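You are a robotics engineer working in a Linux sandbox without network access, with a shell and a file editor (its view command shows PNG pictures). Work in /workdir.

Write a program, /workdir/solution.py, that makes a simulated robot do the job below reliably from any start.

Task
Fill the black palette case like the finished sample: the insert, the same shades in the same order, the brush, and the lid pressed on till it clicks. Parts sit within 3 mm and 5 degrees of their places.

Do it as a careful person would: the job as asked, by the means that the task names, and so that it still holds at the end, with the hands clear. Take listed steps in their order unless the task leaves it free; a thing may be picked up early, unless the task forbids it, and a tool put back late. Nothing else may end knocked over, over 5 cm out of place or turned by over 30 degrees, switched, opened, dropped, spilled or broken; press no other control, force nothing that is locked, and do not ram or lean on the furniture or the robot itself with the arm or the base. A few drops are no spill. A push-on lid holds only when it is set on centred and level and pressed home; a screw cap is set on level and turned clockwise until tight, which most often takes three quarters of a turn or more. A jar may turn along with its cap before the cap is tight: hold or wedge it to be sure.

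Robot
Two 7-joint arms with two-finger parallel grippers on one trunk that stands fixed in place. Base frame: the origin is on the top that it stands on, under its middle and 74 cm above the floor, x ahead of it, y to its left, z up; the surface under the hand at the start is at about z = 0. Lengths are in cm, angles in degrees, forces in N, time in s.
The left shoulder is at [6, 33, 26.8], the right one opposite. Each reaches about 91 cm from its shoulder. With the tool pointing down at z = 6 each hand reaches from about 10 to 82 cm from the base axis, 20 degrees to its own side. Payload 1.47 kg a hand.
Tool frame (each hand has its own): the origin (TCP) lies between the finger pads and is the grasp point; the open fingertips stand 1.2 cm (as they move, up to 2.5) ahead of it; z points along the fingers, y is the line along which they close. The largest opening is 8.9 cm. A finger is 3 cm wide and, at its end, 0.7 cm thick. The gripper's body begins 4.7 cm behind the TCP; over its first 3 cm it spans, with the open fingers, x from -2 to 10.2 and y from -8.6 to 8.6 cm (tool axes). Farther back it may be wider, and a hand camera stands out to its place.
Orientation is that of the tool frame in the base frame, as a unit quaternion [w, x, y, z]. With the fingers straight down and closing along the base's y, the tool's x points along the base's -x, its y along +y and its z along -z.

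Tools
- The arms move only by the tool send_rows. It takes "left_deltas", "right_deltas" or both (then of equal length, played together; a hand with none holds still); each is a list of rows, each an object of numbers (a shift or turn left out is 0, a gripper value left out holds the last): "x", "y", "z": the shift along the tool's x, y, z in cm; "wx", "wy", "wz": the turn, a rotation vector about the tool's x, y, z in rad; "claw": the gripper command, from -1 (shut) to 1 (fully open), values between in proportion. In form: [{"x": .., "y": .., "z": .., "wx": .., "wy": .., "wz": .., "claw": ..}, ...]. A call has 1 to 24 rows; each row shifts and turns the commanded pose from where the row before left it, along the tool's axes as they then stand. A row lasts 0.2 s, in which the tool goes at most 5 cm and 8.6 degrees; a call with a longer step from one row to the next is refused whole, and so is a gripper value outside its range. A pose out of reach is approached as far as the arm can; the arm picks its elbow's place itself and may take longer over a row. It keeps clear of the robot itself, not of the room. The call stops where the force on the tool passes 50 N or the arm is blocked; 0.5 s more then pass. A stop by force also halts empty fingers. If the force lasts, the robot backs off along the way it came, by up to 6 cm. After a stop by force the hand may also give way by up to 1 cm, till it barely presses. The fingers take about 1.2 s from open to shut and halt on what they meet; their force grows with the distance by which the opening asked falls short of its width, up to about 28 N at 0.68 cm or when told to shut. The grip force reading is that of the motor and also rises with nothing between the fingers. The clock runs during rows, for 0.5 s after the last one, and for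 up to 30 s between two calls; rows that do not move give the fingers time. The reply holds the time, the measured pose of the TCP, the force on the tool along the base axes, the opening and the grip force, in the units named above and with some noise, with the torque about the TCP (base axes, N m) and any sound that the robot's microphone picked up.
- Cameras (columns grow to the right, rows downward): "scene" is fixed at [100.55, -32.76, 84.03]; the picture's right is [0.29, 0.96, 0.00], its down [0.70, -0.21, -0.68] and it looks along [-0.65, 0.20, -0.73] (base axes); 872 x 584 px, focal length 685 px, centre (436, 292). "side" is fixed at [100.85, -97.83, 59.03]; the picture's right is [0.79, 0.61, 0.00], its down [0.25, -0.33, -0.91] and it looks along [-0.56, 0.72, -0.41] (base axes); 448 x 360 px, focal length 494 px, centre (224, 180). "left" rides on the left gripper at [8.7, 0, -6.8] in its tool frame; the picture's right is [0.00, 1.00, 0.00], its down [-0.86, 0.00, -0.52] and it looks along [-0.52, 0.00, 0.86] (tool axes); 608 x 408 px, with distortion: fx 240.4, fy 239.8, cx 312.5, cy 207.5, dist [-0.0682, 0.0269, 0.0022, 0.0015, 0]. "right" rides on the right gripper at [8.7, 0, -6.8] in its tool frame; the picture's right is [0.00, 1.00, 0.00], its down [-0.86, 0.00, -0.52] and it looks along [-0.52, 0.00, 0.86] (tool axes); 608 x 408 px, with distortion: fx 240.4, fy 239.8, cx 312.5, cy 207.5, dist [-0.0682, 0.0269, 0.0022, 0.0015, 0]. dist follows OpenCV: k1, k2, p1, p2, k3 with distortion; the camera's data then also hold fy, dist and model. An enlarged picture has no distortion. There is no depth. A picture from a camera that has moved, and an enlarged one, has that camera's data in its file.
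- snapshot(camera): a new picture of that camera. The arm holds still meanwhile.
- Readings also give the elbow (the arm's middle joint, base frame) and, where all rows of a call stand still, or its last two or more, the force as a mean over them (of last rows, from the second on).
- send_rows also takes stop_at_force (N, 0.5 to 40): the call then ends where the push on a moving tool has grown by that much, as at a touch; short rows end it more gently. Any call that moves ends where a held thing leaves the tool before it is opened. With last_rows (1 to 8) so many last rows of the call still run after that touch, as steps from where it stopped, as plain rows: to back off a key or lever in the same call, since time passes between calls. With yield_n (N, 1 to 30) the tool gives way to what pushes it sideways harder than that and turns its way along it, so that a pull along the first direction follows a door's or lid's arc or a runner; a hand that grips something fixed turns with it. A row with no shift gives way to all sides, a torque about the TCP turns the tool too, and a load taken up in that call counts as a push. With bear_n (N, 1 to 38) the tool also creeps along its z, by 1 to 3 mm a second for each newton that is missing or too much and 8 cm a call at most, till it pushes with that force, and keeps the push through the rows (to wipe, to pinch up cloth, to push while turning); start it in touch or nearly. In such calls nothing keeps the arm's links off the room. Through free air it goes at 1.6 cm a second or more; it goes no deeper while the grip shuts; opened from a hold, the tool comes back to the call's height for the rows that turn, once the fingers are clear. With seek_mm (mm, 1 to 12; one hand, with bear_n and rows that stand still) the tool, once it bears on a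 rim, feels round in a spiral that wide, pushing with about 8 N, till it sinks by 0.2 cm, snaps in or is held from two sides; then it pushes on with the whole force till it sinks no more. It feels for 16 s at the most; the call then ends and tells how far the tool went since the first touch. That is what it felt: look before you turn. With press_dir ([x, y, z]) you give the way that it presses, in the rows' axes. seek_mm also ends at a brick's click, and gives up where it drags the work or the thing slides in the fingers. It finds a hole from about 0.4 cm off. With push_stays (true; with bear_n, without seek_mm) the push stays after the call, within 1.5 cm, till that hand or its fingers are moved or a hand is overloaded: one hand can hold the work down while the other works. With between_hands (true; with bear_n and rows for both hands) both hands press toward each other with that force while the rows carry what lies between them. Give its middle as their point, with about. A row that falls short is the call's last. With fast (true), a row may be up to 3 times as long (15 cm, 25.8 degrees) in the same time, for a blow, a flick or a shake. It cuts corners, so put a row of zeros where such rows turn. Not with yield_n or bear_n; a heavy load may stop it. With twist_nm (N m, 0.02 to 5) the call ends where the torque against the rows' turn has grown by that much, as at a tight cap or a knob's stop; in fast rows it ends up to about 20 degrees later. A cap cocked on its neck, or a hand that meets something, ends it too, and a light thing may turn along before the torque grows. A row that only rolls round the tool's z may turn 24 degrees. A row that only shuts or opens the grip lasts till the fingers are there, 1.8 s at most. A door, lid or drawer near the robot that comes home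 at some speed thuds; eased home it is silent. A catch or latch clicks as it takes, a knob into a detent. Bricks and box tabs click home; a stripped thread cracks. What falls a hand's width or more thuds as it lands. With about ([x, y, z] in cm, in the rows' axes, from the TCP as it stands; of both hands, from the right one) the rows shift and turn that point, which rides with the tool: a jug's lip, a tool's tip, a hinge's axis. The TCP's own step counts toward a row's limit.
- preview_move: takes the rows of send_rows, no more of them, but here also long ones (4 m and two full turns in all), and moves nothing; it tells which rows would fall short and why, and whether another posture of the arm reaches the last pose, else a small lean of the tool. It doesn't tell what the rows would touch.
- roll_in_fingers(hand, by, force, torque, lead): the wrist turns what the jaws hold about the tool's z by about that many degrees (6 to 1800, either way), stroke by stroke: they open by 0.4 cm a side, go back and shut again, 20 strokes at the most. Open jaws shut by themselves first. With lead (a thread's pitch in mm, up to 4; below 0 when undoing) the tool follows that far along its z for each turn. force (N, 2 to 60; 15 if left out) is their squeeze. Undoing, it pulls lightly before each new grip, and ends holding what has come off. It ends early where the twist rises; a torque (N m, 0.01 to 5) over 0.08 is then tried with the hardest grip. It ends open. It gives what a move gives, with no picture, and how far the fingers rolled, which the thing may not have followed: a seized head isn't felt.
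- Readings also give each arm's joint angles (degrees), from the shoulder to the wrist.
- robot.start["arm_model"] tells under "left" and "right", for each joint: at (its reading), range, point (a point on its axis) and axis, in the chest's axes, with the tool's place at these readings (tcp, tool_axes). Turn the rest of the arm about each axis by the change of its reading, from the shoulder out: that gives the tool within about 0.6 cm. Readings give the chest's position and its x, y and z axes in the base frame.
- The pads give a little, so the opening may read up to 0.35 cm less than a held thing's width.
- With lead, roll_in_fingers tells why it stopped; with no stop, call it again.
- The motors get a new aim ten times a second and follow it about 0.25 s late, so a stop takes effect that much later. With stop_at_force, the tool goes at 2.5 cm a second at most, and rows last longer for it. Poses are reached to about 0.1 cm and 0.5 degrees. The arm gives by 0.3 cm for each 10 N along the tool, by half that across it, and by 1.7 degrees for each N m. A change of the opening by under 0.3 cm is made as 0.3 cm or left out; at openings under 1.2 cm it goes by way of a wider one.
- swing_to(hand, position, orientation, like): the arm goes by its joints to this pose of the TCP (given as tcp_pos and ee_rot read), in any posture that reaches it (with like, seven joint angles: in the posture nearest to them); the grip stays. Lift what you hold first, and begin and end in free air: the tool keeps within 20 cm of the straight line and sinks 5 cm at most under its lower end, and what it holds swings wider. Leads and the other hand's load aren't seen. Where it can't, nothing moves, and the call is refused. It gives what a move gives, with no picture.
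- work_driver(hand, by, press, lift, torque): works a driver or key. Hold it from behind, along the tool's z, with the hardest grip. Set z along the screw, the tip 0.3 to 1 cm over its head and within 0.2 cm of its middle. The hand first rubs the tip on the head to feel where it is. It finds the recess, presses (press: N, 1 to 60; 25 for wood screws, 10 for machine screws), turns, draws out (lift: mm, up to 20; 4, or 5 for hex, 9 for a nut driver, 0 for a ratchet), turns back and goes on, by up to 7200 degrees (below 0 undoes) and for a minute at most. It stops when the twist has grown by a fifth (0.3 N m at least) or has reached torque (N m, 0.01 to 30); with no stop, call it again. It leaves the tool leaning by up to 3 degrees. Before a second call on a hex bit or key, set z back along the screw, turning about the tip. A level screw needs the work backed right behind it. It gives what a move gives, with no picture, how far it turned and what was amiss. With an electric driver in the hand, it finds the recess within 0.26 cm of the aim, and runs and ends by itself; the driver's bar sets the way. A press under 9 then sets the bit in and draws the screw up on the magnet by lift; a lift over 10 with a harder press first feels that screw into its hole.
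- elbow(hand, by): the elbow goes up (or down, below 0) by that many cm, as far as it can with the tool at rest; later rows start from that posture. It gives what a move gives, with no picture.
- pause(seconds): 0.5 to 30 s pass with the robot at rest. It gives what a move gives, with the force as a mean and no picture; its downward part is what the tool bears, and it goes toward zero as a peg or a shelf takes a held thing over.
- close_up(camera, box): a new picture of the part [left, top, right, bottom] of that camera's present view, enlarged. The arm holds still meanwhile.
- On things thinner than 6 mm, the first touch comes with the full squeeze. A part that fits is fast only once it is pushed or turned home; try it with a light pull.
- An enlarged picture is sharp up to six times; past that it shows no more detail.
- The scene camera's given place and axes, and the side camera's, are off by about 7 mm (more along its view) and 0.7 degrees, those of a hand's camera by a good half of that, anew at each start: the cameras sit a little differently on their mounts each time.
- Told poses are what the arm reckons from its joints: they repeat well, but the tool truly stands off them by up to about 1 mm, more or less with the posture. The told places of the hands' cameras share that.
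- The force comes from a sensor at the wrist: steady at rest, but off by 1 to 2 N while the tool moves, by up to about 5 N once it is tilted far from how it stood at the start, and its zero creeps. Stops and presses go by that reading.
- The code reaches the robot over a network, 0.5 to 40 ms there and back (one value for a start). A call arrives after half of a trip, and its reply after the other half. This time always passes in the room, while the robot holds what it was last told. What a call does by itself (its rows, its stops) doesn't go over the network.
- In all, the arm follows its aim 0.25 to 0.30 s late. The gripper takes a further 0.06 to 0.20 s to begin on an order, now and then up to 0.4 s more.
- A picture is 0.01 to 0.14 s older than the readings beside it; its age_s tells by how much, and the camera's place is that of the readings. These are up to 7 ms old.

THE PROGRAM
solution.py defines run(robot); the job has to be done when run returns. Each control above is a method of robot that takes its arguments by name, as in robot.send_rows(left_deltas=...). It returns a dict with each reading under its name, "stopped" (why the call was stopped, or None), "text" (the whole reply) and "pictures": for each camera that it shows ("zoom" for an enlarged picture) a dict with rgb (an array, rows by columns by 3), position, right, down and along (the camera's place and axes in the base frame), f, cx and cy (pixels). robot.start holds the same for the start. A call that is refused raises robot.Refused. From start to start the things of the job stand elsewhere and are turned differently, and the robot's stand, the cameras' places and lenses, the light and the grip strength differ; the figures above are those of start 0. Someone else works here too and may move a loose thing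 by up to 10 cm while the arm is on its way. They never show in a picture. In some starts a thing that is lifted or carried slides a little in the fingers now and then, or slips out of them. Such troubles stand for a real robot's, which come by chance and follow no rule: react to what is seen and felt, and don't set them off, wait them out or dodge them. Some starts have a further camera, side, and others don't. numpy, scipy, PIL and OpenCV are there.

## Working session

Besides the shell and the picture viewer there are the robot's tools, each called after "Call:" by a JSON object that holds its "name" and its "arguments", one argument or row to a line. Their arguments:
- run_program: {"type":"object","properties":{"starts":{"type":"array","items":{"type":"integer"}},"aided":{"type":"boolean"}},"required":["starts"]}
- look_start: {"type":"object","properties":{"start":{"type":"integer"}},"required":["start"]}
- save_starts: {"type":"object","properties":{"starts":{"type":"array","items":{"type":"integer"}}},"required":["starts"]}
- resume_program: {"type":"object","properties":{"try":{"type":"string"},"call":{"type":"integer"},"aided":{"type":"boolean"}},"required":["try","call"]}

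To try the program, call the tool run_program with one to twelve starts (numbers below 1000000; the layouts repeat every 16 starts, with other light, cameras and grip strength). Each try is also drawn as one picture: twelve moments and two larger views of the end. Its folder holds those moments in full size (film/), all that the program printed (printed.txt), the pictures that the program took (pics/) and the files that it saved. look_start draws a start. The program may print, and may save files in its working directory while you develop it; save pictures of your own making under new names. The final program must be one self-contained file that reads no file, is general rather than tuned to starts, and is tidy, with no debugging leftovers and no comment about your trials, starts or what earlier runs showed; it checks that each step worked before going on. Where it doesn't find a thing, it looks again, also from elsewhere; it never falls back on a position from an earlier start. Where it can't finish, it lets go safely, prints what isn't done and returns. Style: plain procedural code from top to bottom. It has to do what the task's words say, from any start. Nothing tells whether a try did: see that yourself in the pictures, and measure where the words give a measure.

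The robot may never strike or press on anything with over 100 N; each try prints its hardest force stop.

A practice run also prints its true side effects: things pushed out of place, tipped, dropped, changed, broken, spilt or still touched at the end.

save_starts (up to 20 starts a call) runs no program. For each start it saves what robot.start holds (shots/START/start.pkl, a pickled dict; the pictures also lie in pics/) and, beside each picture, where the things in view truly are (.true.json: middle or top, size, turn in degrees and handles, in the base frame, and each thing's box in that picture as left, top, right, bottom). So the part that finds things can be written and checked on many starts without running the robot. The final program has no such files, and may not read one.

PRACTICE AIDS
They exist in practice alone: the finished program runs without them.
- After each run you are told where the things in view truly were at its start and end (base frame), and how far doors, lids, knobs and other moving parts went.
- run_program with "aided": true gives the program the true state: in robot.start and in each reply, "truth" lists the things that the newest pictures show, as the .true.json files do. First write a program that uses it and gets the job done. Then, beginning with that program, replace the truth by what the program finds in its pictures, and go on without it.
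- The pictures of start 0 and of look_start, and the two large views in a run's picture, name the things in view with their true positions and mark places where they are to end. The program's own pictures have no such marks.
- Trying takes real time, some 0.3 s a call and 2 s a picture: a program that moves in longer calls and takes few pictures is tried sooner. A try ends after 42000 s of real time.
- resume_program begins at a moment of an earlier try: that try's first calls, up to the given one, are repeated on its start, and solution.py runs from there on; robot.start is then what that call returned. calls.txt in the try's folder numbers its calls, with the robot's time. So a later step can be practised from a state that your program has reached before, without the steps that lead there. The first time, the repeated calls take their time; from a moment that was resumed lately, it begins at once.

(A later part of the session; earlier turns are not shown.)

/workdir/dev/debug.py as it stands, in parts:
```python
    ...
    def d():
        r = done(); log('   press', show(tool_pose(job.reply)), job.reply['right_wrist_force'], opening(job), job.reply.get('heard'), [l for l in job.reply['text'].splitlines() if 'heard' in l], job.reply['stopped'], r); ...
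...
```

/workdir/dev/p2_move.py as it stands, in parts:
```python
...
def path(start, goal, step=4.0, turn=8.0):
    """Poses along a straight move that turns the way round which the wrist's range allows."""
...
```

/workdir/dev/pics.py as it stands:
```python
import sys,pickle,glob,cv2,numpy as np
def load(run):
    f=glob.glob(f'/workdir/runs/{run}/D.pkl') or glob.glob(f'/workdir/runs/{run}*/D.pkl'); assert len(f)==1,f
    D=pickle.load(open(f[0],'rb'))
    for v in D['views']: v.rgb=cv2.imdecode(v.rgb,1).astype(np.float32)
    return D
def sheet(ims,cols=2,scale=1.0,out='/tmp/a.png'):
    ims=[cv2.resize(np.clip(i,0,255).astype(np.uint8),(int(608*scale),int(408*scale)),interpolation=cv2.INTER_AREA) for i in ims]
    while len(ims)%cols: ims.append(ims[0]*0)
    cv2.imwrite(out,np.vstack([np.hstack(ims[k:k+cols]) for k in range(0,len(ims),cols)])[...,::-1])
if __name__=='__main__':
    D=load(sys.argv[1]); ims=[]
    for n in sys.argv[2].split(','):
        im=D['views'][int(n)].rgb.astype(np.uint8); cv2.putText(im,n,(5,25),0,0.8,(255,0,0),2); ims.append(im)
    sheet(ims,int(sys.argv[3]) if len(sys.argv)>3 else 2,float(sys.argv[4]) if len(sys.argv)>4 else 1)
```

```bash
cd /workdir; awk '/> fit_in insert/{f=1} /> fit_in shade 1/{exit} f' runs/014_start1/log.txt | cut -c1-230 | grep -v 'cand ' | tail -n +121 | grep -v "stop_at_force': [34]} .*w [0-9.]* $" | head -130; python3 dev/pics.py 014_start1 20,21,23,29,33,36 3 0.75
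```

```text
< pick_up insert  True (0.00 0.00 1.73 y180.0 t0.0) t240
> set_in insert
  t241 send (43.19 -11.51 6.39 y-45.0 t0.2)  err [ 0.04 -0.11  0.2 ] [ 0.23  0.03 -0.37] F [-0.4, -0.2, -0.3] w 5.08 
  t242 send (46.66 -14.30 6.37 y-45.1 t0.0)  err [-0.01 -0.04  0.16] [ 0.17 -0.19 -0.19] F [-0.3, 0.2, -0.4] w 5.08 
> measure_load insert
    fit#21 insert [28] from (46.65 -14.34 4.81 y134.7 t0.3) -> (46.70 -14.28 4.79 y134.6 t0.4) q0.97
< measure_load insert True (0.01 -0.09 1.77 y180.0 t0.2) t243
> check_base insert
    fit#22 case [29] from (41.35 -19.59 1.94 y134.9 t0.4) -> (41.33 -19.60 1.94 y134.5 t0.3) q1.00
< check_base insert True (41.35 -19.59 1.94 y134.9 t0.4) t244
  t245 send (41.29 -19.65 6.44 y-45.1 t0.2)  err [-0.01 -0.11  0.15] [ 0.06  0.05 -0.27] F [-0.3, -0.5, -0.6] w 5.08 
  t246 send (41.29 -19.65 5.83 y-45.1 t0.2)  err [-0.01 -0.11  0.25] [ 0.16  0.01 -0.27] F [-0.2, 0.0, -0.5] w 5.08 
  t247 send (41.34 -19.59 5.58 y-45.0 t0.2) {'stop_at_force': 5} err [-0.01 -0.09  0.2 ] [ 0.26  0.01 -0.43] F [-0.1, 0.1, -0.4] w 5.08 
  t248 send (41.34 -19.58 5.33 y-44.8 t0.2) {'stop_at_force': 5} err [-0.03 -0.1   0.2 ] [ 0.36  0.01 -0.13] F [-0.3, 0.0, -0.6] w 5.08 
  t250 send (41.35 -19.56 5.08 y-44.9 t0.3) {'stop_at_force': 5} err [-0.01 -0.06  0.22] [ 0.1   0.04 -0.01] F [-0.1, 0.0, -0.3] w 5.08 
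  t251 send (41.33 -19.59 4.83 y-45.0 t0.2) {'stop_at_force': 5} err [ 0.01 -0.08  0.23] [-0.12  0.11  0.1 ] F [0.1, -0.1, -0.2] w 5.08 
  t252 send (41.34 -19.59 4.58 y-45.1 t0.1) {'stop_at_force': 5} err [ 0.02 -0.09  0.24] [ 0.16  0.08 -0.25] F [0.0, -0.1, -0.4] w 5.08 
  t253 send (41.35 -19.59 4.33 y-45.0 t0.1) {'stop_at_force': 5} err [ 0.03 -0.1   0.4 ] [ 0.26  0.09 -0.41] F [-0.3, -0.3, 0.3] w 5.08 stopped in row 3 (right hand): the force on the tool changed by as much as was asked; the comm
> let_go 
  open 5.98 -> 6.01 0.0 F [-0.2, -0.1, -0.9] (41.26 -19.64 4.70 y-45.4 t0.3)
  t257 send (41.26 -19.64 7.73 y-45.4 t0.3)  err [ 0.03 -0.05 -0.06] [0.04 0.11 0.  ] F [-0.1, 0.0, -1.3] w 6.01 
< let_go    t257
< set_in insert True  t257
> locate insert
  open 8.07 -> 8.08 0.0 F [-0.1, -0.1, -1.4] (41.21 -19.64 7.65 y-45.4 t0.4)
  t260 send (40.89 -19.31 9.69 y-45.1 t0.0)  err [ 0.03 -0.03  0.  ] [-0.24 -0.27  0.17] F [-0.2, -0.1, -0.1] w 8.08 
    fit#23 insert [30] from (41.35 -19.59 2.36 y134.9 t0.0) -> (41.57 -19.64 2.43 y134.5 t3.1) q0.21
    fit#24 insert [30] from (39.88 -20.03 2.84 y134.0 t0.0) -> (39.93 -20.03 3.47 y134.6 t1.1) q1.00
< locate insert  (39.93 -20.03 3.47 y134.6 t1.1) off seat (0.70 1.32 1.11 y-0.3 t1.1) t261
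> pick_up insert 
  open 6.47 -> 6.49 0.0 F [-0.2, -0.1, 0.0] (40.87 -19.33 9.66 y-44.9 t0.4)
  t265 send (39.93 -20.03 7.72 y-45.4 t0.0)  err [-0.02 -0.01  0.  ] [-0.09 -0.21  0.05] F [-0.3, -0.4, -0.2] w 6.49 
  open 4.28 -> 4.28 0.0 F [-0.6, 0.1, 0.6] (39.91 -20.05 5.28 y-45.2 t0.1)
  open 6.47 -> 6.49 0.0 F [0.2, 0.0, -0.3] (39.91 -20.05 5.28 y-45.4 t0.2)
  t278 send (39.89 -20.05 8.22 y-45.6 t0.2)  err [-0.03  0.06 -0.  ] [-0.14 -0.21  0.23] F [0.0, -0.2, 0.0] w 6.49 
< pick_up insert  False (0.00 -0.00 1.77 y180.0 t0.0) t278
> locate insert
  open 8.07 -> 8.08 0.1 F [-0.1, -0.2, 0.1] (39.96 -20.03 8.21 y-45.4 t0.1)
  t281 send (39.47 -19.74 10.80 y-45.4 t0.0)  err [-0.01  0.02  0.03] [-0.15 -0.06  0.05] F [-0.2, 0.0, -0.2] w 8.08 
    fit#25 insert [31] from (39.93 -20.03 3.47 y134.6 t1.1) -> (40.30 -19.45 3.24 y139.6 t2.4) q1.00
< locate insert  (40.30 -19.45 3.24 y139.6 t2.4) off seat (0.84 0.65 0.88 y4.7 t2.4) t282
> pick_up insert 
  open 6.47 -> 6.49 0.1 F [-0.1, -0.1, -0.3] (39.53 -19.75 10.80 y-45.4 t0.2)
  t285 send (41.44 -20.42 7.49 y-40.4 t0.0)  err [-0.04  0.12  0.06] [-0.07  0.15  0.17] F [0.1, -0.1, -0.2] w 6.49 
  open 4.28 -> 5.12 27.6 F [-2.0, -1.8, 0.8] (41.43 -20.44 4.95 y-40.6 t0.6)
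  t297 send (41.39 -20.40 6.42 y-40.8 t0.3)  err [-0.08  0.05  0.07] [-0.08 -0.09  0.18] F [-0.2, -0.1, -1.0] w 5.12 
< pick_up insert  True (-1.50 -0.00 1.69 y180.0 t0.0) t297
> set_in insert
  t298 send (46.66 -14.30 6.33 y-45.1 t0.0)  err [0.01 0.06 0.03] [-0.39 -0.34  0.43] F [-0.5, -0.5, -0.4] w 5.12 
> measure_load insert
    fit#26 insert [32] from (45.65 -13.19 4.66 y135.3 t0.5) -> (45.82 -13.26 4.64 y135.5 t2.2) q0.96
< measure_load insert True (-1.31 -0.13 1.71 y179.8 t2.5) t299
> check_base insert
    fit#27 case [33] from (41.35 -19.59 1.94 y134.9 t0.4) -> (41.36 -19.59 1.94 y134.9 t0.4) q0.01
< check_base insert False (41.35 -19.59 1.94 y134.9 t0.4) t300
< set_in insert False  t300
> put_back 
  t301 send (46.66 -14.30 6.70 y-45.1 t0.0)  err [-0.01  0.01  0.02] [-0.45 -0.19  0.43] F [-0.3, -0.2, -1.1] w 5.12 
  t302 send (41.44 -20.43 6.70 y-40.6 t0.6)  err [-0.08  0.    0.07] [0.15 0.07 0.11] F [0.1, 0.1, -1.2] w 5.12 
  t303 send (41.44 -20.43 6.45 y-40.6 t0.6)  err [-0.11  0.02  0.07] [ 0.11 -0.04  0.11] F [-0.1, -0.2, -0.8] w 5.12 
> let_go 
  open 5.98 -> 6.05 0.1 F [0.0, -0.1, 0.0] (41.43 -20.37 4.99 y-40.7 t0.4)
  t315 send (41.34 -20.38 7.88 y-41.1 t0.5)  err [-0.06  0.02  0.12] [-0.23 -0.16  0.37] F [0.1, 0.0, -0.1] w 6.05 
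< let_go    t315
< put_back    t315
> locate case
  open 8.78 -> 8.76 0.0 F [0.1, 0.1, -0.2] (41.39 -20.40 7.99 y-40.7 t0.4)
  t318 send (40.89 -19.31 9.27 y-45.1 t0.0)  err [-0.03  0.12  0.09] [-0.11  0.04  0.32] F [0.0, 0.0, -0.2] w 8.76 
    fit#28 case [34] from (41.35 -19.59 1.94 y134.9 t0.4) -> (40.28 -19.45 2.25 y139.7 t1.0) q0.24
  t325 send (41.81 -19.87 9.27 y134.9 t0.0)  err [ 0.1  -0.05  0.05] [0.04 0.11 0.43] F [-0.1, -0.3, -0.1] w 8.76 
    fit#29 case [35] from (41.35 -19.59 1.94 y134.9 t0.4) -> (40.65 -19.79 2.32 y139.9 t1.0) q0.86
< locate case  (40.65 -19.79 2.32 y139.9 t1.0) t326
> locate insert
  open 8.07 -> 8.04 0.1 F [0.0, 0.0, -0.2] (41.91 -19.91 9.30 y135.2 t0.1)
  t333 send (39.98 -19.28 10.60 y-40.6 t0.0)  err [-0.09  0.01  0.1 ] [-0.01 -0.36  0.25] F [0.0, -0.1, -0.4] w 8.04 
    fit#30 insert [36] from (40.46 -19.52 3.27 y139.4 t2.4) -> (40.29 -19.45 3.30 y139.7 t1.8) q1.00
< locate insert  (40.29 -19.45 3.30 y139.7 t1.8) off seat (0.49 -0.02 0.57 y-0.2 t1.8) t334
> pick_up insert 
  open 6.47 -> 6.45 0.1 F [0.1, -0.2, -0.2] (40.06 -19.33 10.70 y-40.2 t0.4)
  t337 send (41.43 -20.42 7.55 y-40.3 t0.0)  err [-0.04  0.09  0.06] [-0.15 -0.07  0.44] F [0.0, -0.3, -0.4] w 6.45 
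  open 4.28 -> 5.12 22.3 F [-0.5, -0.2, -0.3] (41.38 -20.36 5.01 y-40.5 t0.1)
  t348 send (41.32 -20.30 6.45 y-40.6 t0.3)  err [-0.11  0.08  0.09] [-0.13 -0.49  0.12] F [0.1, -0.3, -0.8] w 5.12 
< pick_up insert  True (-1.50 0.00 1.72 y180.0 t0.0) t348
> set_in insert
  t349 send (45.48 -14.05 6.36 y-40.1 t0.0)  err [-0.09  0.06  0.08] [ 0.07 -0.15  0.34] F [0.0, -0.3, -0.6] w 5.12 
> measure_load insert
    fit#31 insert [37] from (44.44 -13.10 4.72 y140.2 t0.2) -> (44.71 -13.17 4.71 y139.5 t2.4) q0.93
< measure_load insert True (-1.25 -0.11 1.77 y-179.3 t2.6) t350
> check_base insert
    fit#32 case [38] from (40.65 -19.79 2.32 y139.9 t1.0) -> (40.65 -19.79 2.32 y139.9 t1.0) q0.00
< check_base insert False (40.65 -19.79 2.32 y139.9 t1.0) t351
< set_in insert False  t351
> put_back 
  t352 send (45.48 -14.05 6.78 y-40.1 t0.0)  err [-0.08  0.02  0.11] [-0.04 -0.11  0.34] F [-0.4, -0.2, -0.9] w 5.12 
  t353 send (41.38 -20.36 6.78 y-40.5 t0.1)  err [-0.12  0.03  0.14] [-0.08 -0.21  0.25] F [0.2, 0.0, -0.9] w 5.12 
  t353 send (41.38 -20.36 6.51 y-40.5 t0.1)  err [-0.07  0.03  0.08] [ 0.07 -0.15  0.36] F [-0.1, -0.1, -0.9] w 5.12 
  t362 send (41.29 -20.29 4.76 y-40.8 t0.3) {'stop_at_force': 3} err [-0.07  0.04  0.5 ] [-0.23 -0.23  0.18] F [-0.1, -0.6, 0.3] w 5.12 stopped in row 3 (right hand): the force on the tool changed by as much as was asked; the comm
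> let_go 
  open 5.98 -> 5.96 0.0 F [0.0, -0.4, -0.1] (41.29 -20.36 5.25 y-40.6 t0.0)
  t366 send (41.37 -20.30 8.26 y-40.6 t0.0)  err [ 0.   -0.01  0.04] [-0.11  0.04  0.  ] F [0.1, 0.0, -0.4] w 5.96 
< let_go    t366
< put_back    t366
> locate case
  open 8.78 -> 8.76 0.0 F [0.0, -0.1, -0.2] (41.37 -20.31 8.30 y-40.6 t0.4)
  t369 send (40.16 -19.54 9.65 y-40.1 t0.0)  err [ 0.07 -0.04 -0.05] [ 0.4   0.1  -0.02] F [0.1, -0.3, -0.1] w 8.76 
    fit#33 case [39] from (40.65 -19.79 2.32 y139.9 t1.0) -> (40.39 -19.36 2.46 y139.2 t0.7) q0.85
< locate case  (40.39 -19.36 2.46 y139.2 t0.7) t370
> locate insert
  open 8.07 -> 8.04 0.1 F [0.1, -0.1, -0.1] (40.13 -19.54 9.69 y-40.1 t0.4)
  t373 send (40.02 -19.15 10.82 y-41.3 t0.0)  err [-0.01  0.01  0.02] [ 0.   -0.    0.24] F [0.0, -0.4, -0.2] w 8.04 
    fit#34 insert [40] from (40.49 -19.40 3.49 y138.7 t2.6) -> (40.38 -19.31 3.49 y139.0 t0.5) q1.00
< locate insert  (40.38 -19.31 3.49 y139.0 t0.5) off seat (0.04 -0.03 0.60 y-0.2 t0.5) t374
> push_insert_home 
> touch_down 
  t375 send (40.71 -18.98 7.11 y-40.8 t0.0)  err [0.02 0.05 0.05] [0.29 0.13 0.24] F [0.1, -0.1, -0.1] w 8.04 
  open 0.00 -> 0.0 19.0 F [-0.2, 0.0, -0.3] (40.67 -18.97 7.12 y-40.6 t0.3)
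  t385 send (40.72 -18.96 5.61 y-40.9 t0.5) {'stop_at_force': 3} err [0.06 0.01 0.23] [ 0.1  -0.13  0.09] F [-0.1, -0.2, 0.3] w 0.0 stopped in row 3 (right hand): the force on the tool changed by as much as was asked; the commande
< touch_down  True felt 0.53 t385
   press (40.84 -18.86 5.80 y-40.9 t0.4) [-1.8, -0.1, 6.4] 0.0 None [] None False
   press (40.88 -18.83 5.60 y-40.7 t0.7) [-2.5, 0.5, 12.9] 0.0 None [] None False
   press (40.90 -18.85 5.46 y-40.7 t0.7) [-2.6, -1.4, 17.3] 0.0 None [] None False
   press (40.92 -18.84 5.46 y-40.7 t0.5) [-5.5, -2.7, 24.8] 0.0 None [] None False
   press (40.94 -18.84 5.30 y-40.6 t0.7) [-8.3, -3.6, 33.6] 0.0 None [] None True
   eased (40.61 -18.99 5.30 y-40.7 t0.4) [-0.4, -0.3, 2.3]
  t400 send (40.61 -18.99 8.30 y-40.7 t0.4)  err [ 0.11 -0.08 -0.13] [-0.04 -0.11  0.  ] F [-0.2, -0.1, -0.4] w 0.0 
< push_insert_home  True  t400
< fit_in insert   t400
```

View /tmp/a.png

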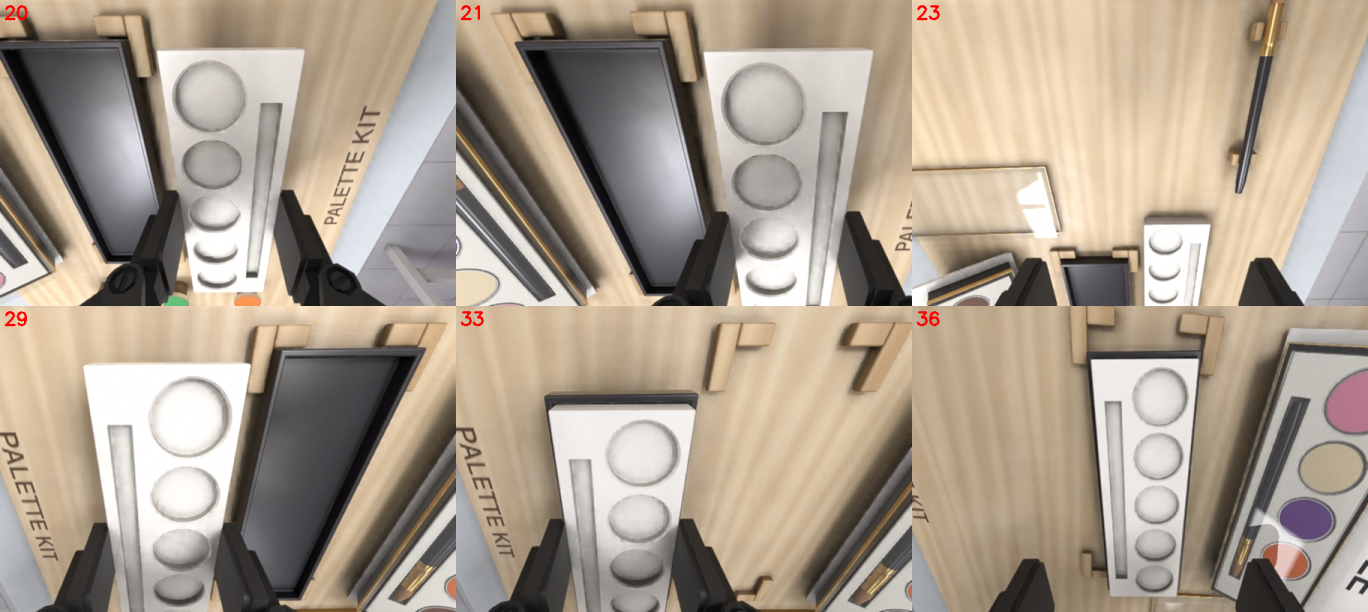

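```bash
cd /workdir; head -3 runs/014_start1/calls.txt | cut -c1-200; awk '$0 ~ / 25[0-8]\.[0-9]/' runs/014_start1/calls.txt | cut -c1-200; python3 dev/pics.py 014_start1 28,30,31,32 2 1
```

```text
1 5.4 s send_rows
2 8.3 s swing_to
3 9.3 s pause
216 250.8 s send_rows
217 251.9 s send_rows
218 253.3 s send_rows
219 254.4 s send_rows
220 255.4 s pause
221 257.2 s send_rows
222 258.4 s send_rows
```

View /tmp/a.png

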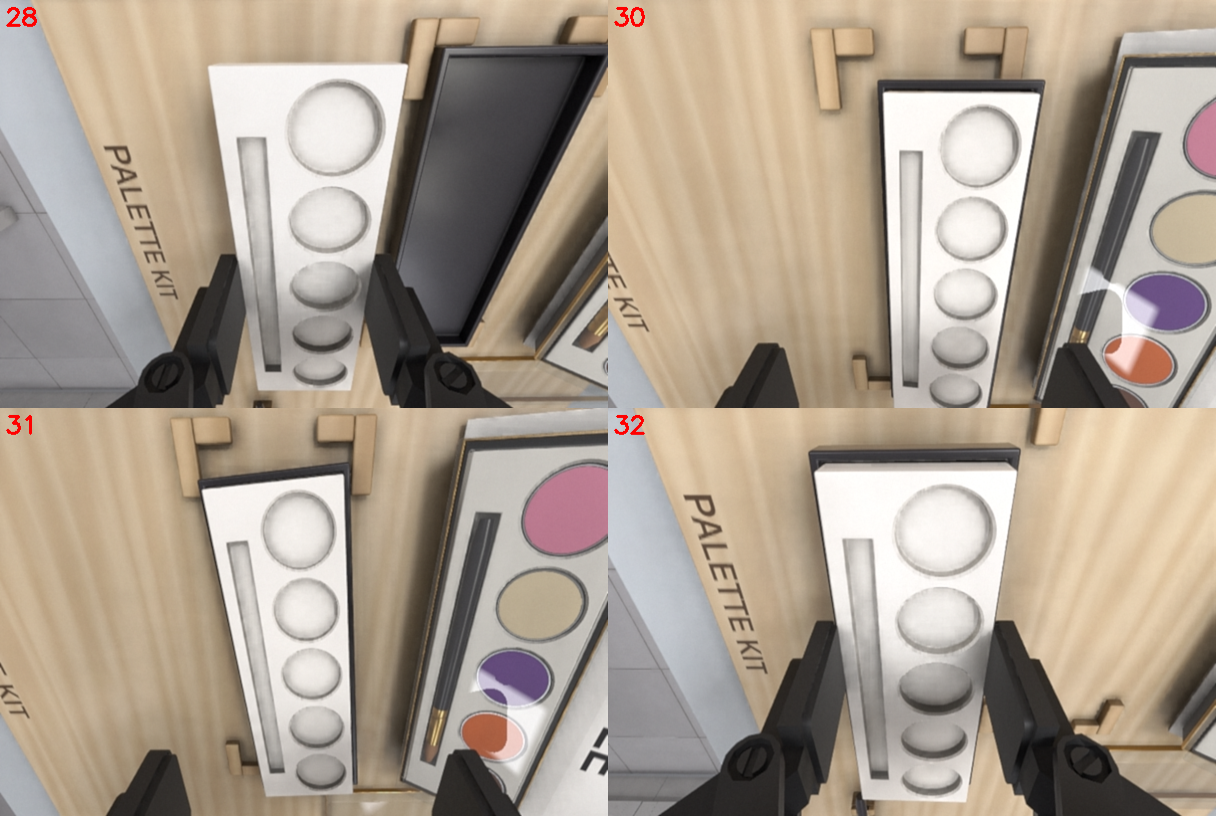

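```bash
cd /workdir; cat > solution.py <<'E'
import numpy as np, cv2
def run(robot):
    n=[0]
    def shot(tag):
        r=robot.pause(seconds=0.5)
        print(tag,r['right_tcp_pos'],r['right_wrist_force'],r['right_torque'],r['right_gripper_width'],r['right_grip_force'])
        p=robot.close_up(camera='right',box=[190,170,430,330])['pictures']['zoom']['rgb']
        cv2.imwrite('z%d.png'%n[0],p[...,::-1]); n[0]+=1
    print(robot.start['text'])
    shot('start')
    for w in (5.3,5.6,6.0,7.0):
        r=robot.send_rows(right_deltas=[{'claw':2*w/8.88-1}]); shot(w)
    robot.send_rows(right_deltas=[{'z':-0.5}]*3); shot('up')
E
```

```text
(no output)
```

Call:
{"name": "resume_program", "arguments": {
  "try": "014_start1",
  "call": 218
}}

```text
start 1: the program ran to its end; ended at 266 s after 17 calls; force stops 0; side effects: none; picture: runs/015_start1/film.png
truly, at the start (base frame, cm): palette insert middle [28.5, -2.6, 1.5], turned 135.0 degrees; pink eyeshadow middle [56.1, -40.8, 2.3], turned 135.0 degrees; cream eyeshadow middle [48.0, -32.6, 2.3], turned 135.0 degrees; purple eyeshadow middle [66.0, -30.9, 2.3], turned 135.0 degrees; orange eyeshadow middle [57.9, -22.7, 2.3], turned 135.0 degrees; brown eyeshadow middle [57.0, -31.8, 2.3], turned 135.0 degrees; eye brush middle [34.2, 3.1, 2.1], turned 135.0 degrees; palette lid middle [23.8, -17.5, 1.4], turned 46.0 degrees; finished sample middle [33.7, -27.1, 3.9], turned 135.0 degrees; palette case middle [41.2, -19.6, 1.5], turned 135.0 degrees; palette kit board middle [41.9, -18.9, 1.1], turned 135.0 degrees; green eyeshadow middle [52.9, -27.7, 2.3], turned 135.0 degrees; blue eyeshadow middle [52.1, -36.7, 2.3], turned 135.0 degrees
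truly, at the end (base frame, cm): palette insert middle [41.2, -19.6, 2.4], turned 135.0 degrees; pink eyeshadow middle [56.1, -40.8, 2.3], turned 135.0 degrees; cream eyeshadow middle [48.0, -32.6, 2.3], turned 135.0 degrees; purple eyeshadow middle [66.0, -30.9, 2.3], turned 135.0 degrees; orange eyeshadow middle [57.9, -22.7, 2.3], turned 135.0 degrees; brown eyeshadow middle [57.0, -31.8, 2.3], turned 135.0 degrees; eye brush middle [34.2, 3.1, 2.1], turned 135.0 degrees; palette lid middle [23.8, -17.5, 1.4], turned 46.0 degrees; palette case middle [41.2, -19.6, 1.5], turned 135.0 degrees; palette kit board middle [41.9, -18.9, 1.1], turned 135.0 degrees; finished sample middle [33.7, -27.1, 3.9], turned 135.0 degrees; green eyeshadow middle [52.9, -27.7, 2.3], turned 135.0 degrees; blue eyeshadow middle [52.1, -36.7, 2.3], turned 135.0 degrees
time_s: 253.3
left_tcp_pos: [34.96, 32.94, 34.42]
left_ee_rot: [0.003, 0.257, 0.966, -0.001]
left_wrist_force: [0.1, -0.4, 0.1]
left_torque: [0.06, 0.02, 0.0]
left_gripper_width: 8.88
left_grip_force: 0.1
left_joint angles: [62.9, -53.0, -36.7, 128.1, -28.8, 97.3, -175.2]
left_elbow: [-0.71, 52.99, 47.8]
right_tcp_pos: [41.25, -19.63, 4.7]
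right_ee_rot: [0.001, 0.923, -0.386, -0.002]
right_wrist_force: [-0.3, -0.3, 0.3]
right_torque: [-0.07, -0.15, -0.03]
right_gripper_width: 5.08
right_grip_force: 27.4
right_joint angles: [11.7, 3.4, 8.9, 147.9, -0.8, 29.0, 66.7]
right_elbow: [12.59, -30.8, 55.7]
right joints allow a turn about the tool's z of: [110.0, -240.0]
chest position: [0.02, -0.0, 26.81]
chest axes: [[1.0, 0.0, 0.0], [0.0, 1.0, 0.0], [0.0, 0.0, 1.0]]
stopped in row 3 (right hand): the force on the tool changed by as much as was asked; the commanded pose now lies on the row's line, as far along as the tool got
start [41.25, -19.63, 4.7] [0.1, 0.0, -0.8] [0.0, 0.0, 0.0] 5.08 27.3
5.3 [41.26, -19.64, 4.67] [-0.1, -0.2, -0.8] [0.04, -0.01, 0.01] 5.27 0.0
5.6 [41.26, -19.64, 4.67] [-0.1, -0.1, -0.2] [0.01, -0.02, 0.0] 5.65 0.1
6.0 [41.26, -19.64, 4.66] [-0.1, -0.1, -0.1] [0.03, -0.02, 0.0] 6.05 0.0
7.0 [41.26, -19.64, 4.66] [-0.1, -0.2, 0.0] [0.03, -0.01, 0.0] 7.03 0.1
up [41.33, -19.61, 6.21] [0.0, -0.3, -0.3] [0.04, 0.0, 0.0] 7.03 0.0
```

```bash
cd /workdir; cat > solution.py <<'E'
import numpy as np, cv2
def run(robot):
    n=[0]
    def shot(tag):
        r=robot.pause(seconds=0.5)
        print(tag,r['right_tcp_pos'],r['right_wrist_force'],r['right_torque'],r['right_gripper_width'],r['right_grip_force'])
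        p=robot.close_up(camera='right',box=[220,190,400,310])['pictures']['zoom']['rgb']
        cv2.imwrite('z%d.png'%n[0],p[...,::-1]); n[0]+=1
    shot('open')
    robot.send_rows(right_deltas=[{'z':-0.5}]*3); shot('up')
    robot.pause(seconds=5); shot('wait')
    r=robot.send_rows(right_deltas=[{'claw':2*7/8.88-1}]); shot(7)
    robot.pause(seconds=10); shot('wait')
    robot.pause(seconds=20); shot('wait')
E
```

```text
(no output)
```

Call:
{"name": "resume_program", "arguments": {
  "try": "014_start1",
  "call": 220
}}

```text
start 1: the program ran to its end; ended at 300 s after 17 calls; force stops 0; side effects: none; picture: runs/016_start1/film.png
truly, at the start (base frame, cm): palette insert middle [28.5, -2.6, 1.5], turned 135.0 degrees; pink eyeshadow middle [56.1, -40.8, 2.3], turned 135.0 degrees; cream eyeshadow middle [48.0, -32.6, 2.3], turned 135.0 degrees; purple eyeshadow middle [66.0, -30.9, 2.3], turned 135.0 degrees; orange eyeshadow middle [57.9, -22.7, 2.3], turned 135.0 degrees; brown eyeshadow middle [57.0, -31.8, 2.3], turned 135.0 degrees; eye brush middle [34.2, 3.1, 2.1], turned 135.0 degrees; palette lid middle [23.8, -17.5, 1.4], turned 46.0 degrees; finished sample middle [33.7, -27.1, 3.9], turned 135.0 degrees; palette case middle [41.2, -19.6, 1.5], turned 135.0 degrees; palette kit board middle [41.9, -18.9, 1.1], turned 135.0 degrees; green eyeshadow middle [52.9, -27.7, 2.3], turned 135.0 degrees; blue eyeshadow middle [52.1, -36.7, 2.3], turned 135.0 degrees
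truly, at the end (base frame, cm): palette insert middle [40.5, -20.2, 2.7], turned 134.0 degrees; pink eyeshadow middle [56.1, -40.8, 2.3], turned 135.0 degrees; cream eyeshadow middle [48.0, -32.6, 2.3], turned 135.0 degrees; purple eyeshadow middle [66.0, -30.9, 2.3], turned 135.0 degrees; orange eyeshadow middle [57.9, -22.7, 2.3], turned 135.0 degrees; brown eyeshadow middle [57.0, -31.8, 2.3], turned 135.0 degrees; eye brush middle [34.2, 3.1, 2.1], turned 135.0 degrees; palette lid middle [23.8, -17.5, 1.4], turned 46.0 degrees; palette case middle [40.5, -20.3, 1.8], turned 135.0 degrees; palette kit board middle [41.9, -18.9, 1.1], turned 135.0 degrees; finished sample middle [33.7, -27.1, 3.9], turned 135.0 degrees; green eyeshadow middle [52.9, -27.7, 2.3], turned 135.0 degrees; blue eyeshadow middle [52.1, -36.7, 2.3], turned 135.0 degrees
open [41.28, -19.64, 4.68] [-0.2, -0.1, -0.8] [0.01, -0.03, 0.0] 6.01 0.0
up [41.3, -19.59, 6.22] [-0.2, -0.2, -1.1] [0.03, -0.03, -0.01] 6.01 0.1
wait [41.3, -19.59, 6.22] [-0.4, -0.1, -1.2] [0.02, -0.06, 0.0] 6.01 0.1
7 [41.29, -19.6, 6.19] [-0.3, -0.3, -1.3] [0.05, -0.05, 0.0] 6.95 0.0
wait [41.29, -19.6, 6.22] [-0.4, -0.3, -0.3] [0.05, -0.06, -0.01] 6.99 0.2
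wait [41.29, -19.6, 6.22] [-0.2, -0.3, -0.3] [0.04, -0.05, -0.01] 6.99 0.0
```

```bash
cd /workdir; python3 - <<'E'
import sys; sys.path.insert(0,'dev')
from pics import *
sheet([cv2.imread(f'runs/016_start1/z{i}.png')[...,::-1].astype(float) for i in (0,1,3,4)],2,1.1)
E
```

```text
(no output)
```

View /tmp/a.png

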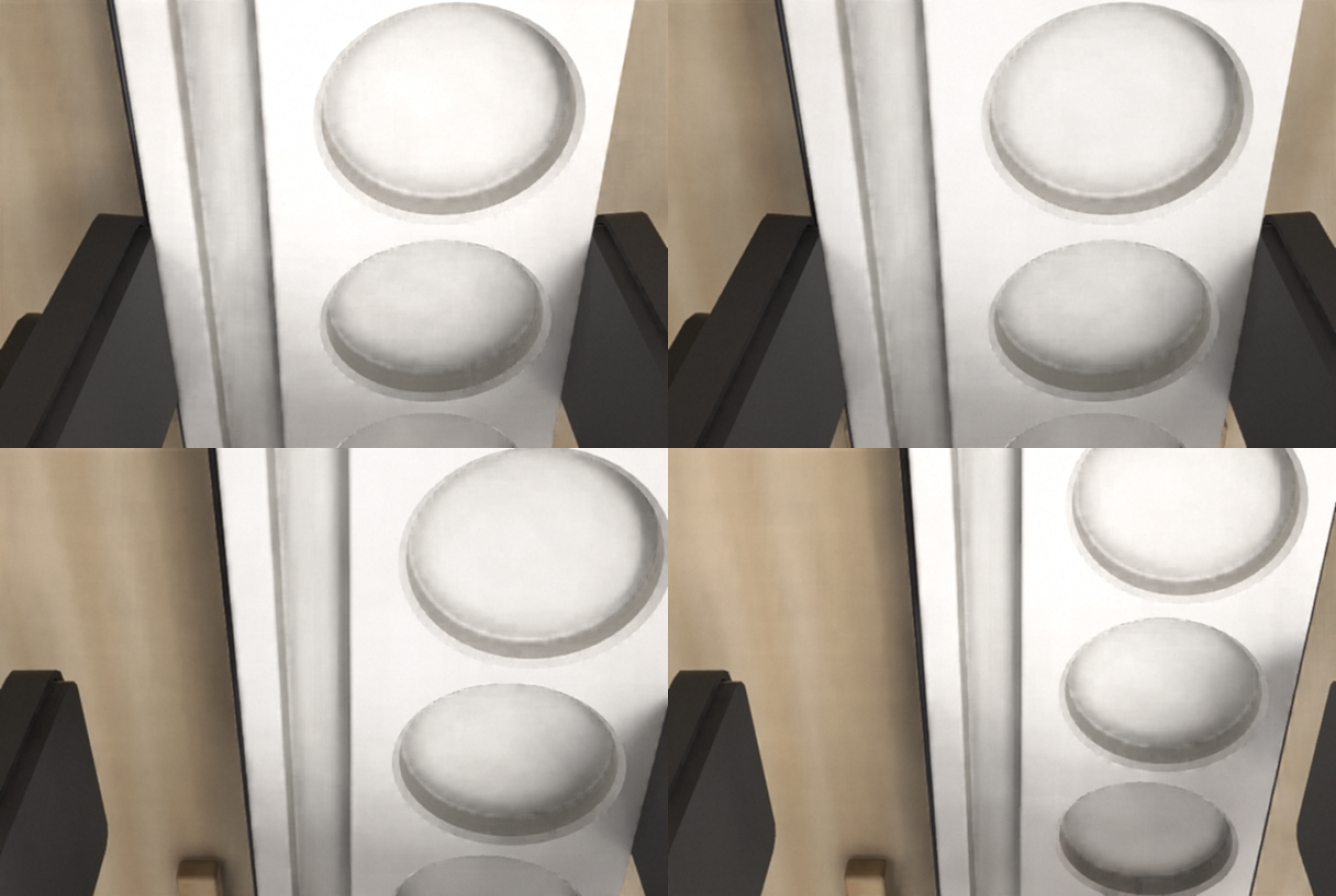

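```bash
cd /workdir; cat > solution.py <<'E'
import numpy as np, cv2
def tip_reach(width):
    return np.sqrt(5.5 ** 2 - (width / 2 - 0.89) ** 2) - 3.0
def run(robot):
    n=[0]
    def shot(tag):
        r=robot.pause(seconds=0.5)
        print(tag,r['right_tcp_pos'],r['right_wrist_force'],r['right_torque'],r['right_gripper_width'],r['right_grip_force'])
        p=robot.close_up(camera='right',box=[202,170,422,318])['pictures']['zoom']['rgb']
        cv2.imwrite('z%d.png'%n[0],p[...,::-1]); n[0]+=1
    shot('open')
    w0=6.0
    for w in (6.4,6.8,7.2,7.6):
        r=robot.send_rows(right_deltas=[{'claw':2*w/8.88-1,'z':float(tip_reach(w0)-tip_reach(w))}]); shot(w); w0=w
    robot.send_rows(right_deltas=[{'z':-0.5}]*3); shot('up')
E
```

```text
(no output)
```

Call:
{"name": "resume_program", "arguments": {
  "try": "014_start1",
  "call": 220
}}

```text
start 1: the program ran to its end; ended at 268 s after 17 calls; force stops 0; side effects: none; picture: runs/017_start1/film.png
truly, at the start (base frame, cm): palette insert middle [28.5, -2.6, 1.5], turned 135.0 degrees; pink eyeshadow middle [56.1, -40.8, 2.3], turned 135.0 degrees; cream eyeshadow middle [48.0, -32.6, 2.3], turned 135.0 degrees; purple eyeshadow middle [66.0, -30.9, 2.3], turned 135.0 degrees; orange eyeshadow middle [57.9, -22.7, 2.3], turned 135.0 degrees; brown eyeshadow middle [57.0, -31.8, 2.3], turned 135.0 degrees; eye brush middle [34.2, 3.1, 2.1], turned 135.0 degrees; palette lid middle [23.8, -17.5, 1.4], turned 46.0 degrees; finished sample middle [33.7, -27.1, 3.9], turned 135.0 degrees; palette case middle [41.2, -19.6, 1.5], turned 135.0 degrees; palette kit board middle [41.9, -18.9, 1.1], turned 135.0 degrees; green eyeshadow middle [52.9, -27.7, 2.3], turned 135.0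 degrees; blue eyeshadow middle [52.1, -36.7, 2.3], turned 135.0 degrees
truly, at the end (base frame, cm): palette insert middle [41.1, -19.6, 2.4], turned 135.0 degrees; pink eyeshadow middle [56.1, -40.8, 2.3], turned 135.0 degrees; cream eyeshadow middle [48.0, -32.7, 2.3], turned 135.0 degrees; purple eyeshadow middle [66.0, -30.9, 2.3], turned 135.0 degrees; orange eyeshadow middle [57.8, -22.7, 2.3], turned 135.0 degrees; brown eyeshadow middle [57.0, -31.8, 2.3], turned 135.0 degrees; eye brush middle [34.2, 3.1, 2.1], turned 135.0 degrees; palette lid middle [23.8, -17.5, 1.4], turned 46.0 degrees; palette case middle [41.2, -19.6, 1.5], turned 135.0 degrees; palette kit board middle [41.9, -18.9, 1.1], turned 135.0 degrees; finished sample middle [33.7, -27.1, 3.9], turned 135.0 degrees; green eyeshadow middle [52.9, -27.7, 2.3], turned 135.0 degrees; blue eyeshadow middle [52.1, -36.8, 2.3], turned 135.0 degrees
open [41.28, -19.64, 4.68] [-0.2, -0.1, -0.8] [0.01, -0.03, 0.0] 6.01 0.0
6.4 [41.28, -19.64, 4.66] [-0.2, 0.0, -0.1] [-0.01, -0.03, 0.0] 6.4 0.1
6.8 [41.27, -19.65, 4.54] [-0.4, -0.1, -0.1] [0.01, -0.06, 0.0] 6.8 0.1
7.2 [41.27, -19.64, 4.45] [-0.2, -0.1, 0.0] [0.01, -0.04, 0.0] 7.2 0.1
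7.6 [41.27, -19.62, 4.35] [-0.3, -0.1, 0.1] [0.02, -0.05, 0.0] 7.6 0.0
up [41.26, -19.66, 5.77] [-0.3, -0.1, -0.1] [0.02, -0.04, 0.0] 7.6 0.0
```

```bash
cd /workdir; python3 - <<'E'
import sys; sys.path.insert(0,'dev')
from pics import *
sheet([cv2.imread(f'runs/017_start1/z{i}.png')[...,::-1].astype(float) for i in range(6)],3,0.8)
E
```

```text
(no output)
```

View /tmp/a.png

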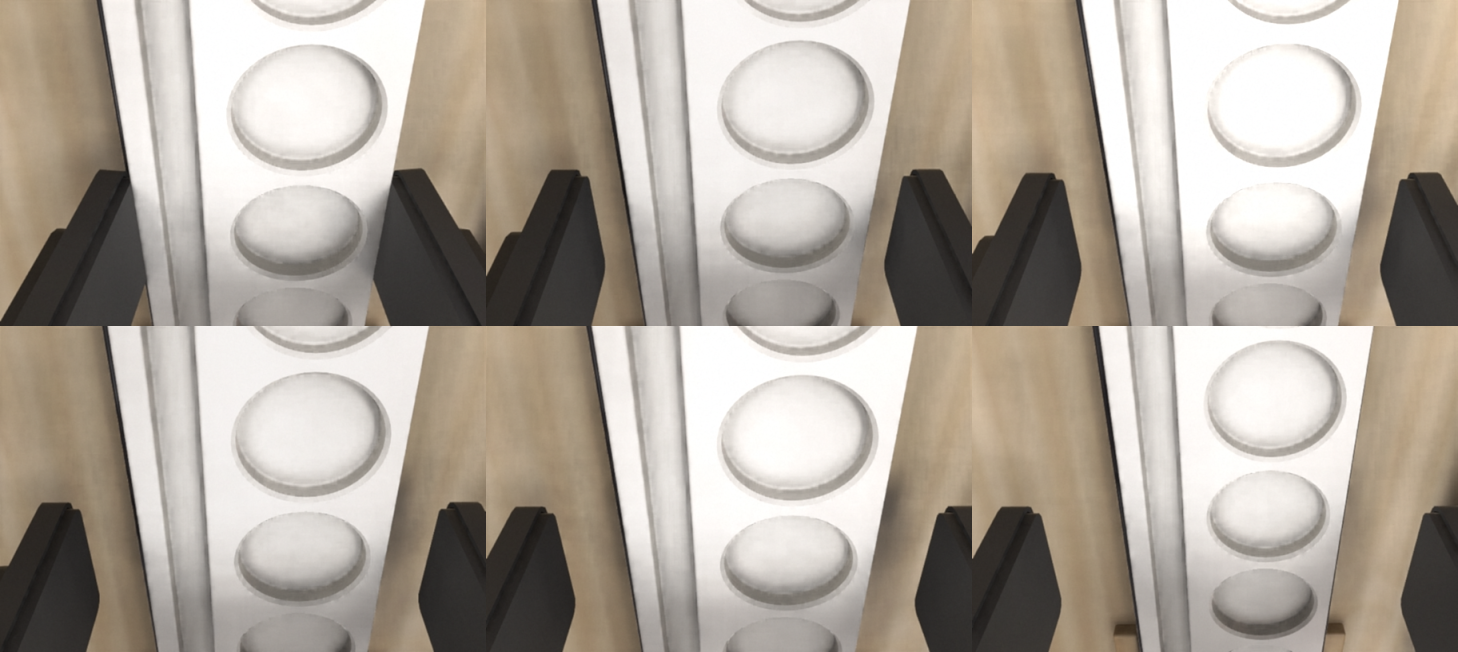

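```bash
cd /workdir; python3 dev/pics.py 014_start0 28,24,26,25 2 1.1
```

```text
(no output)
```

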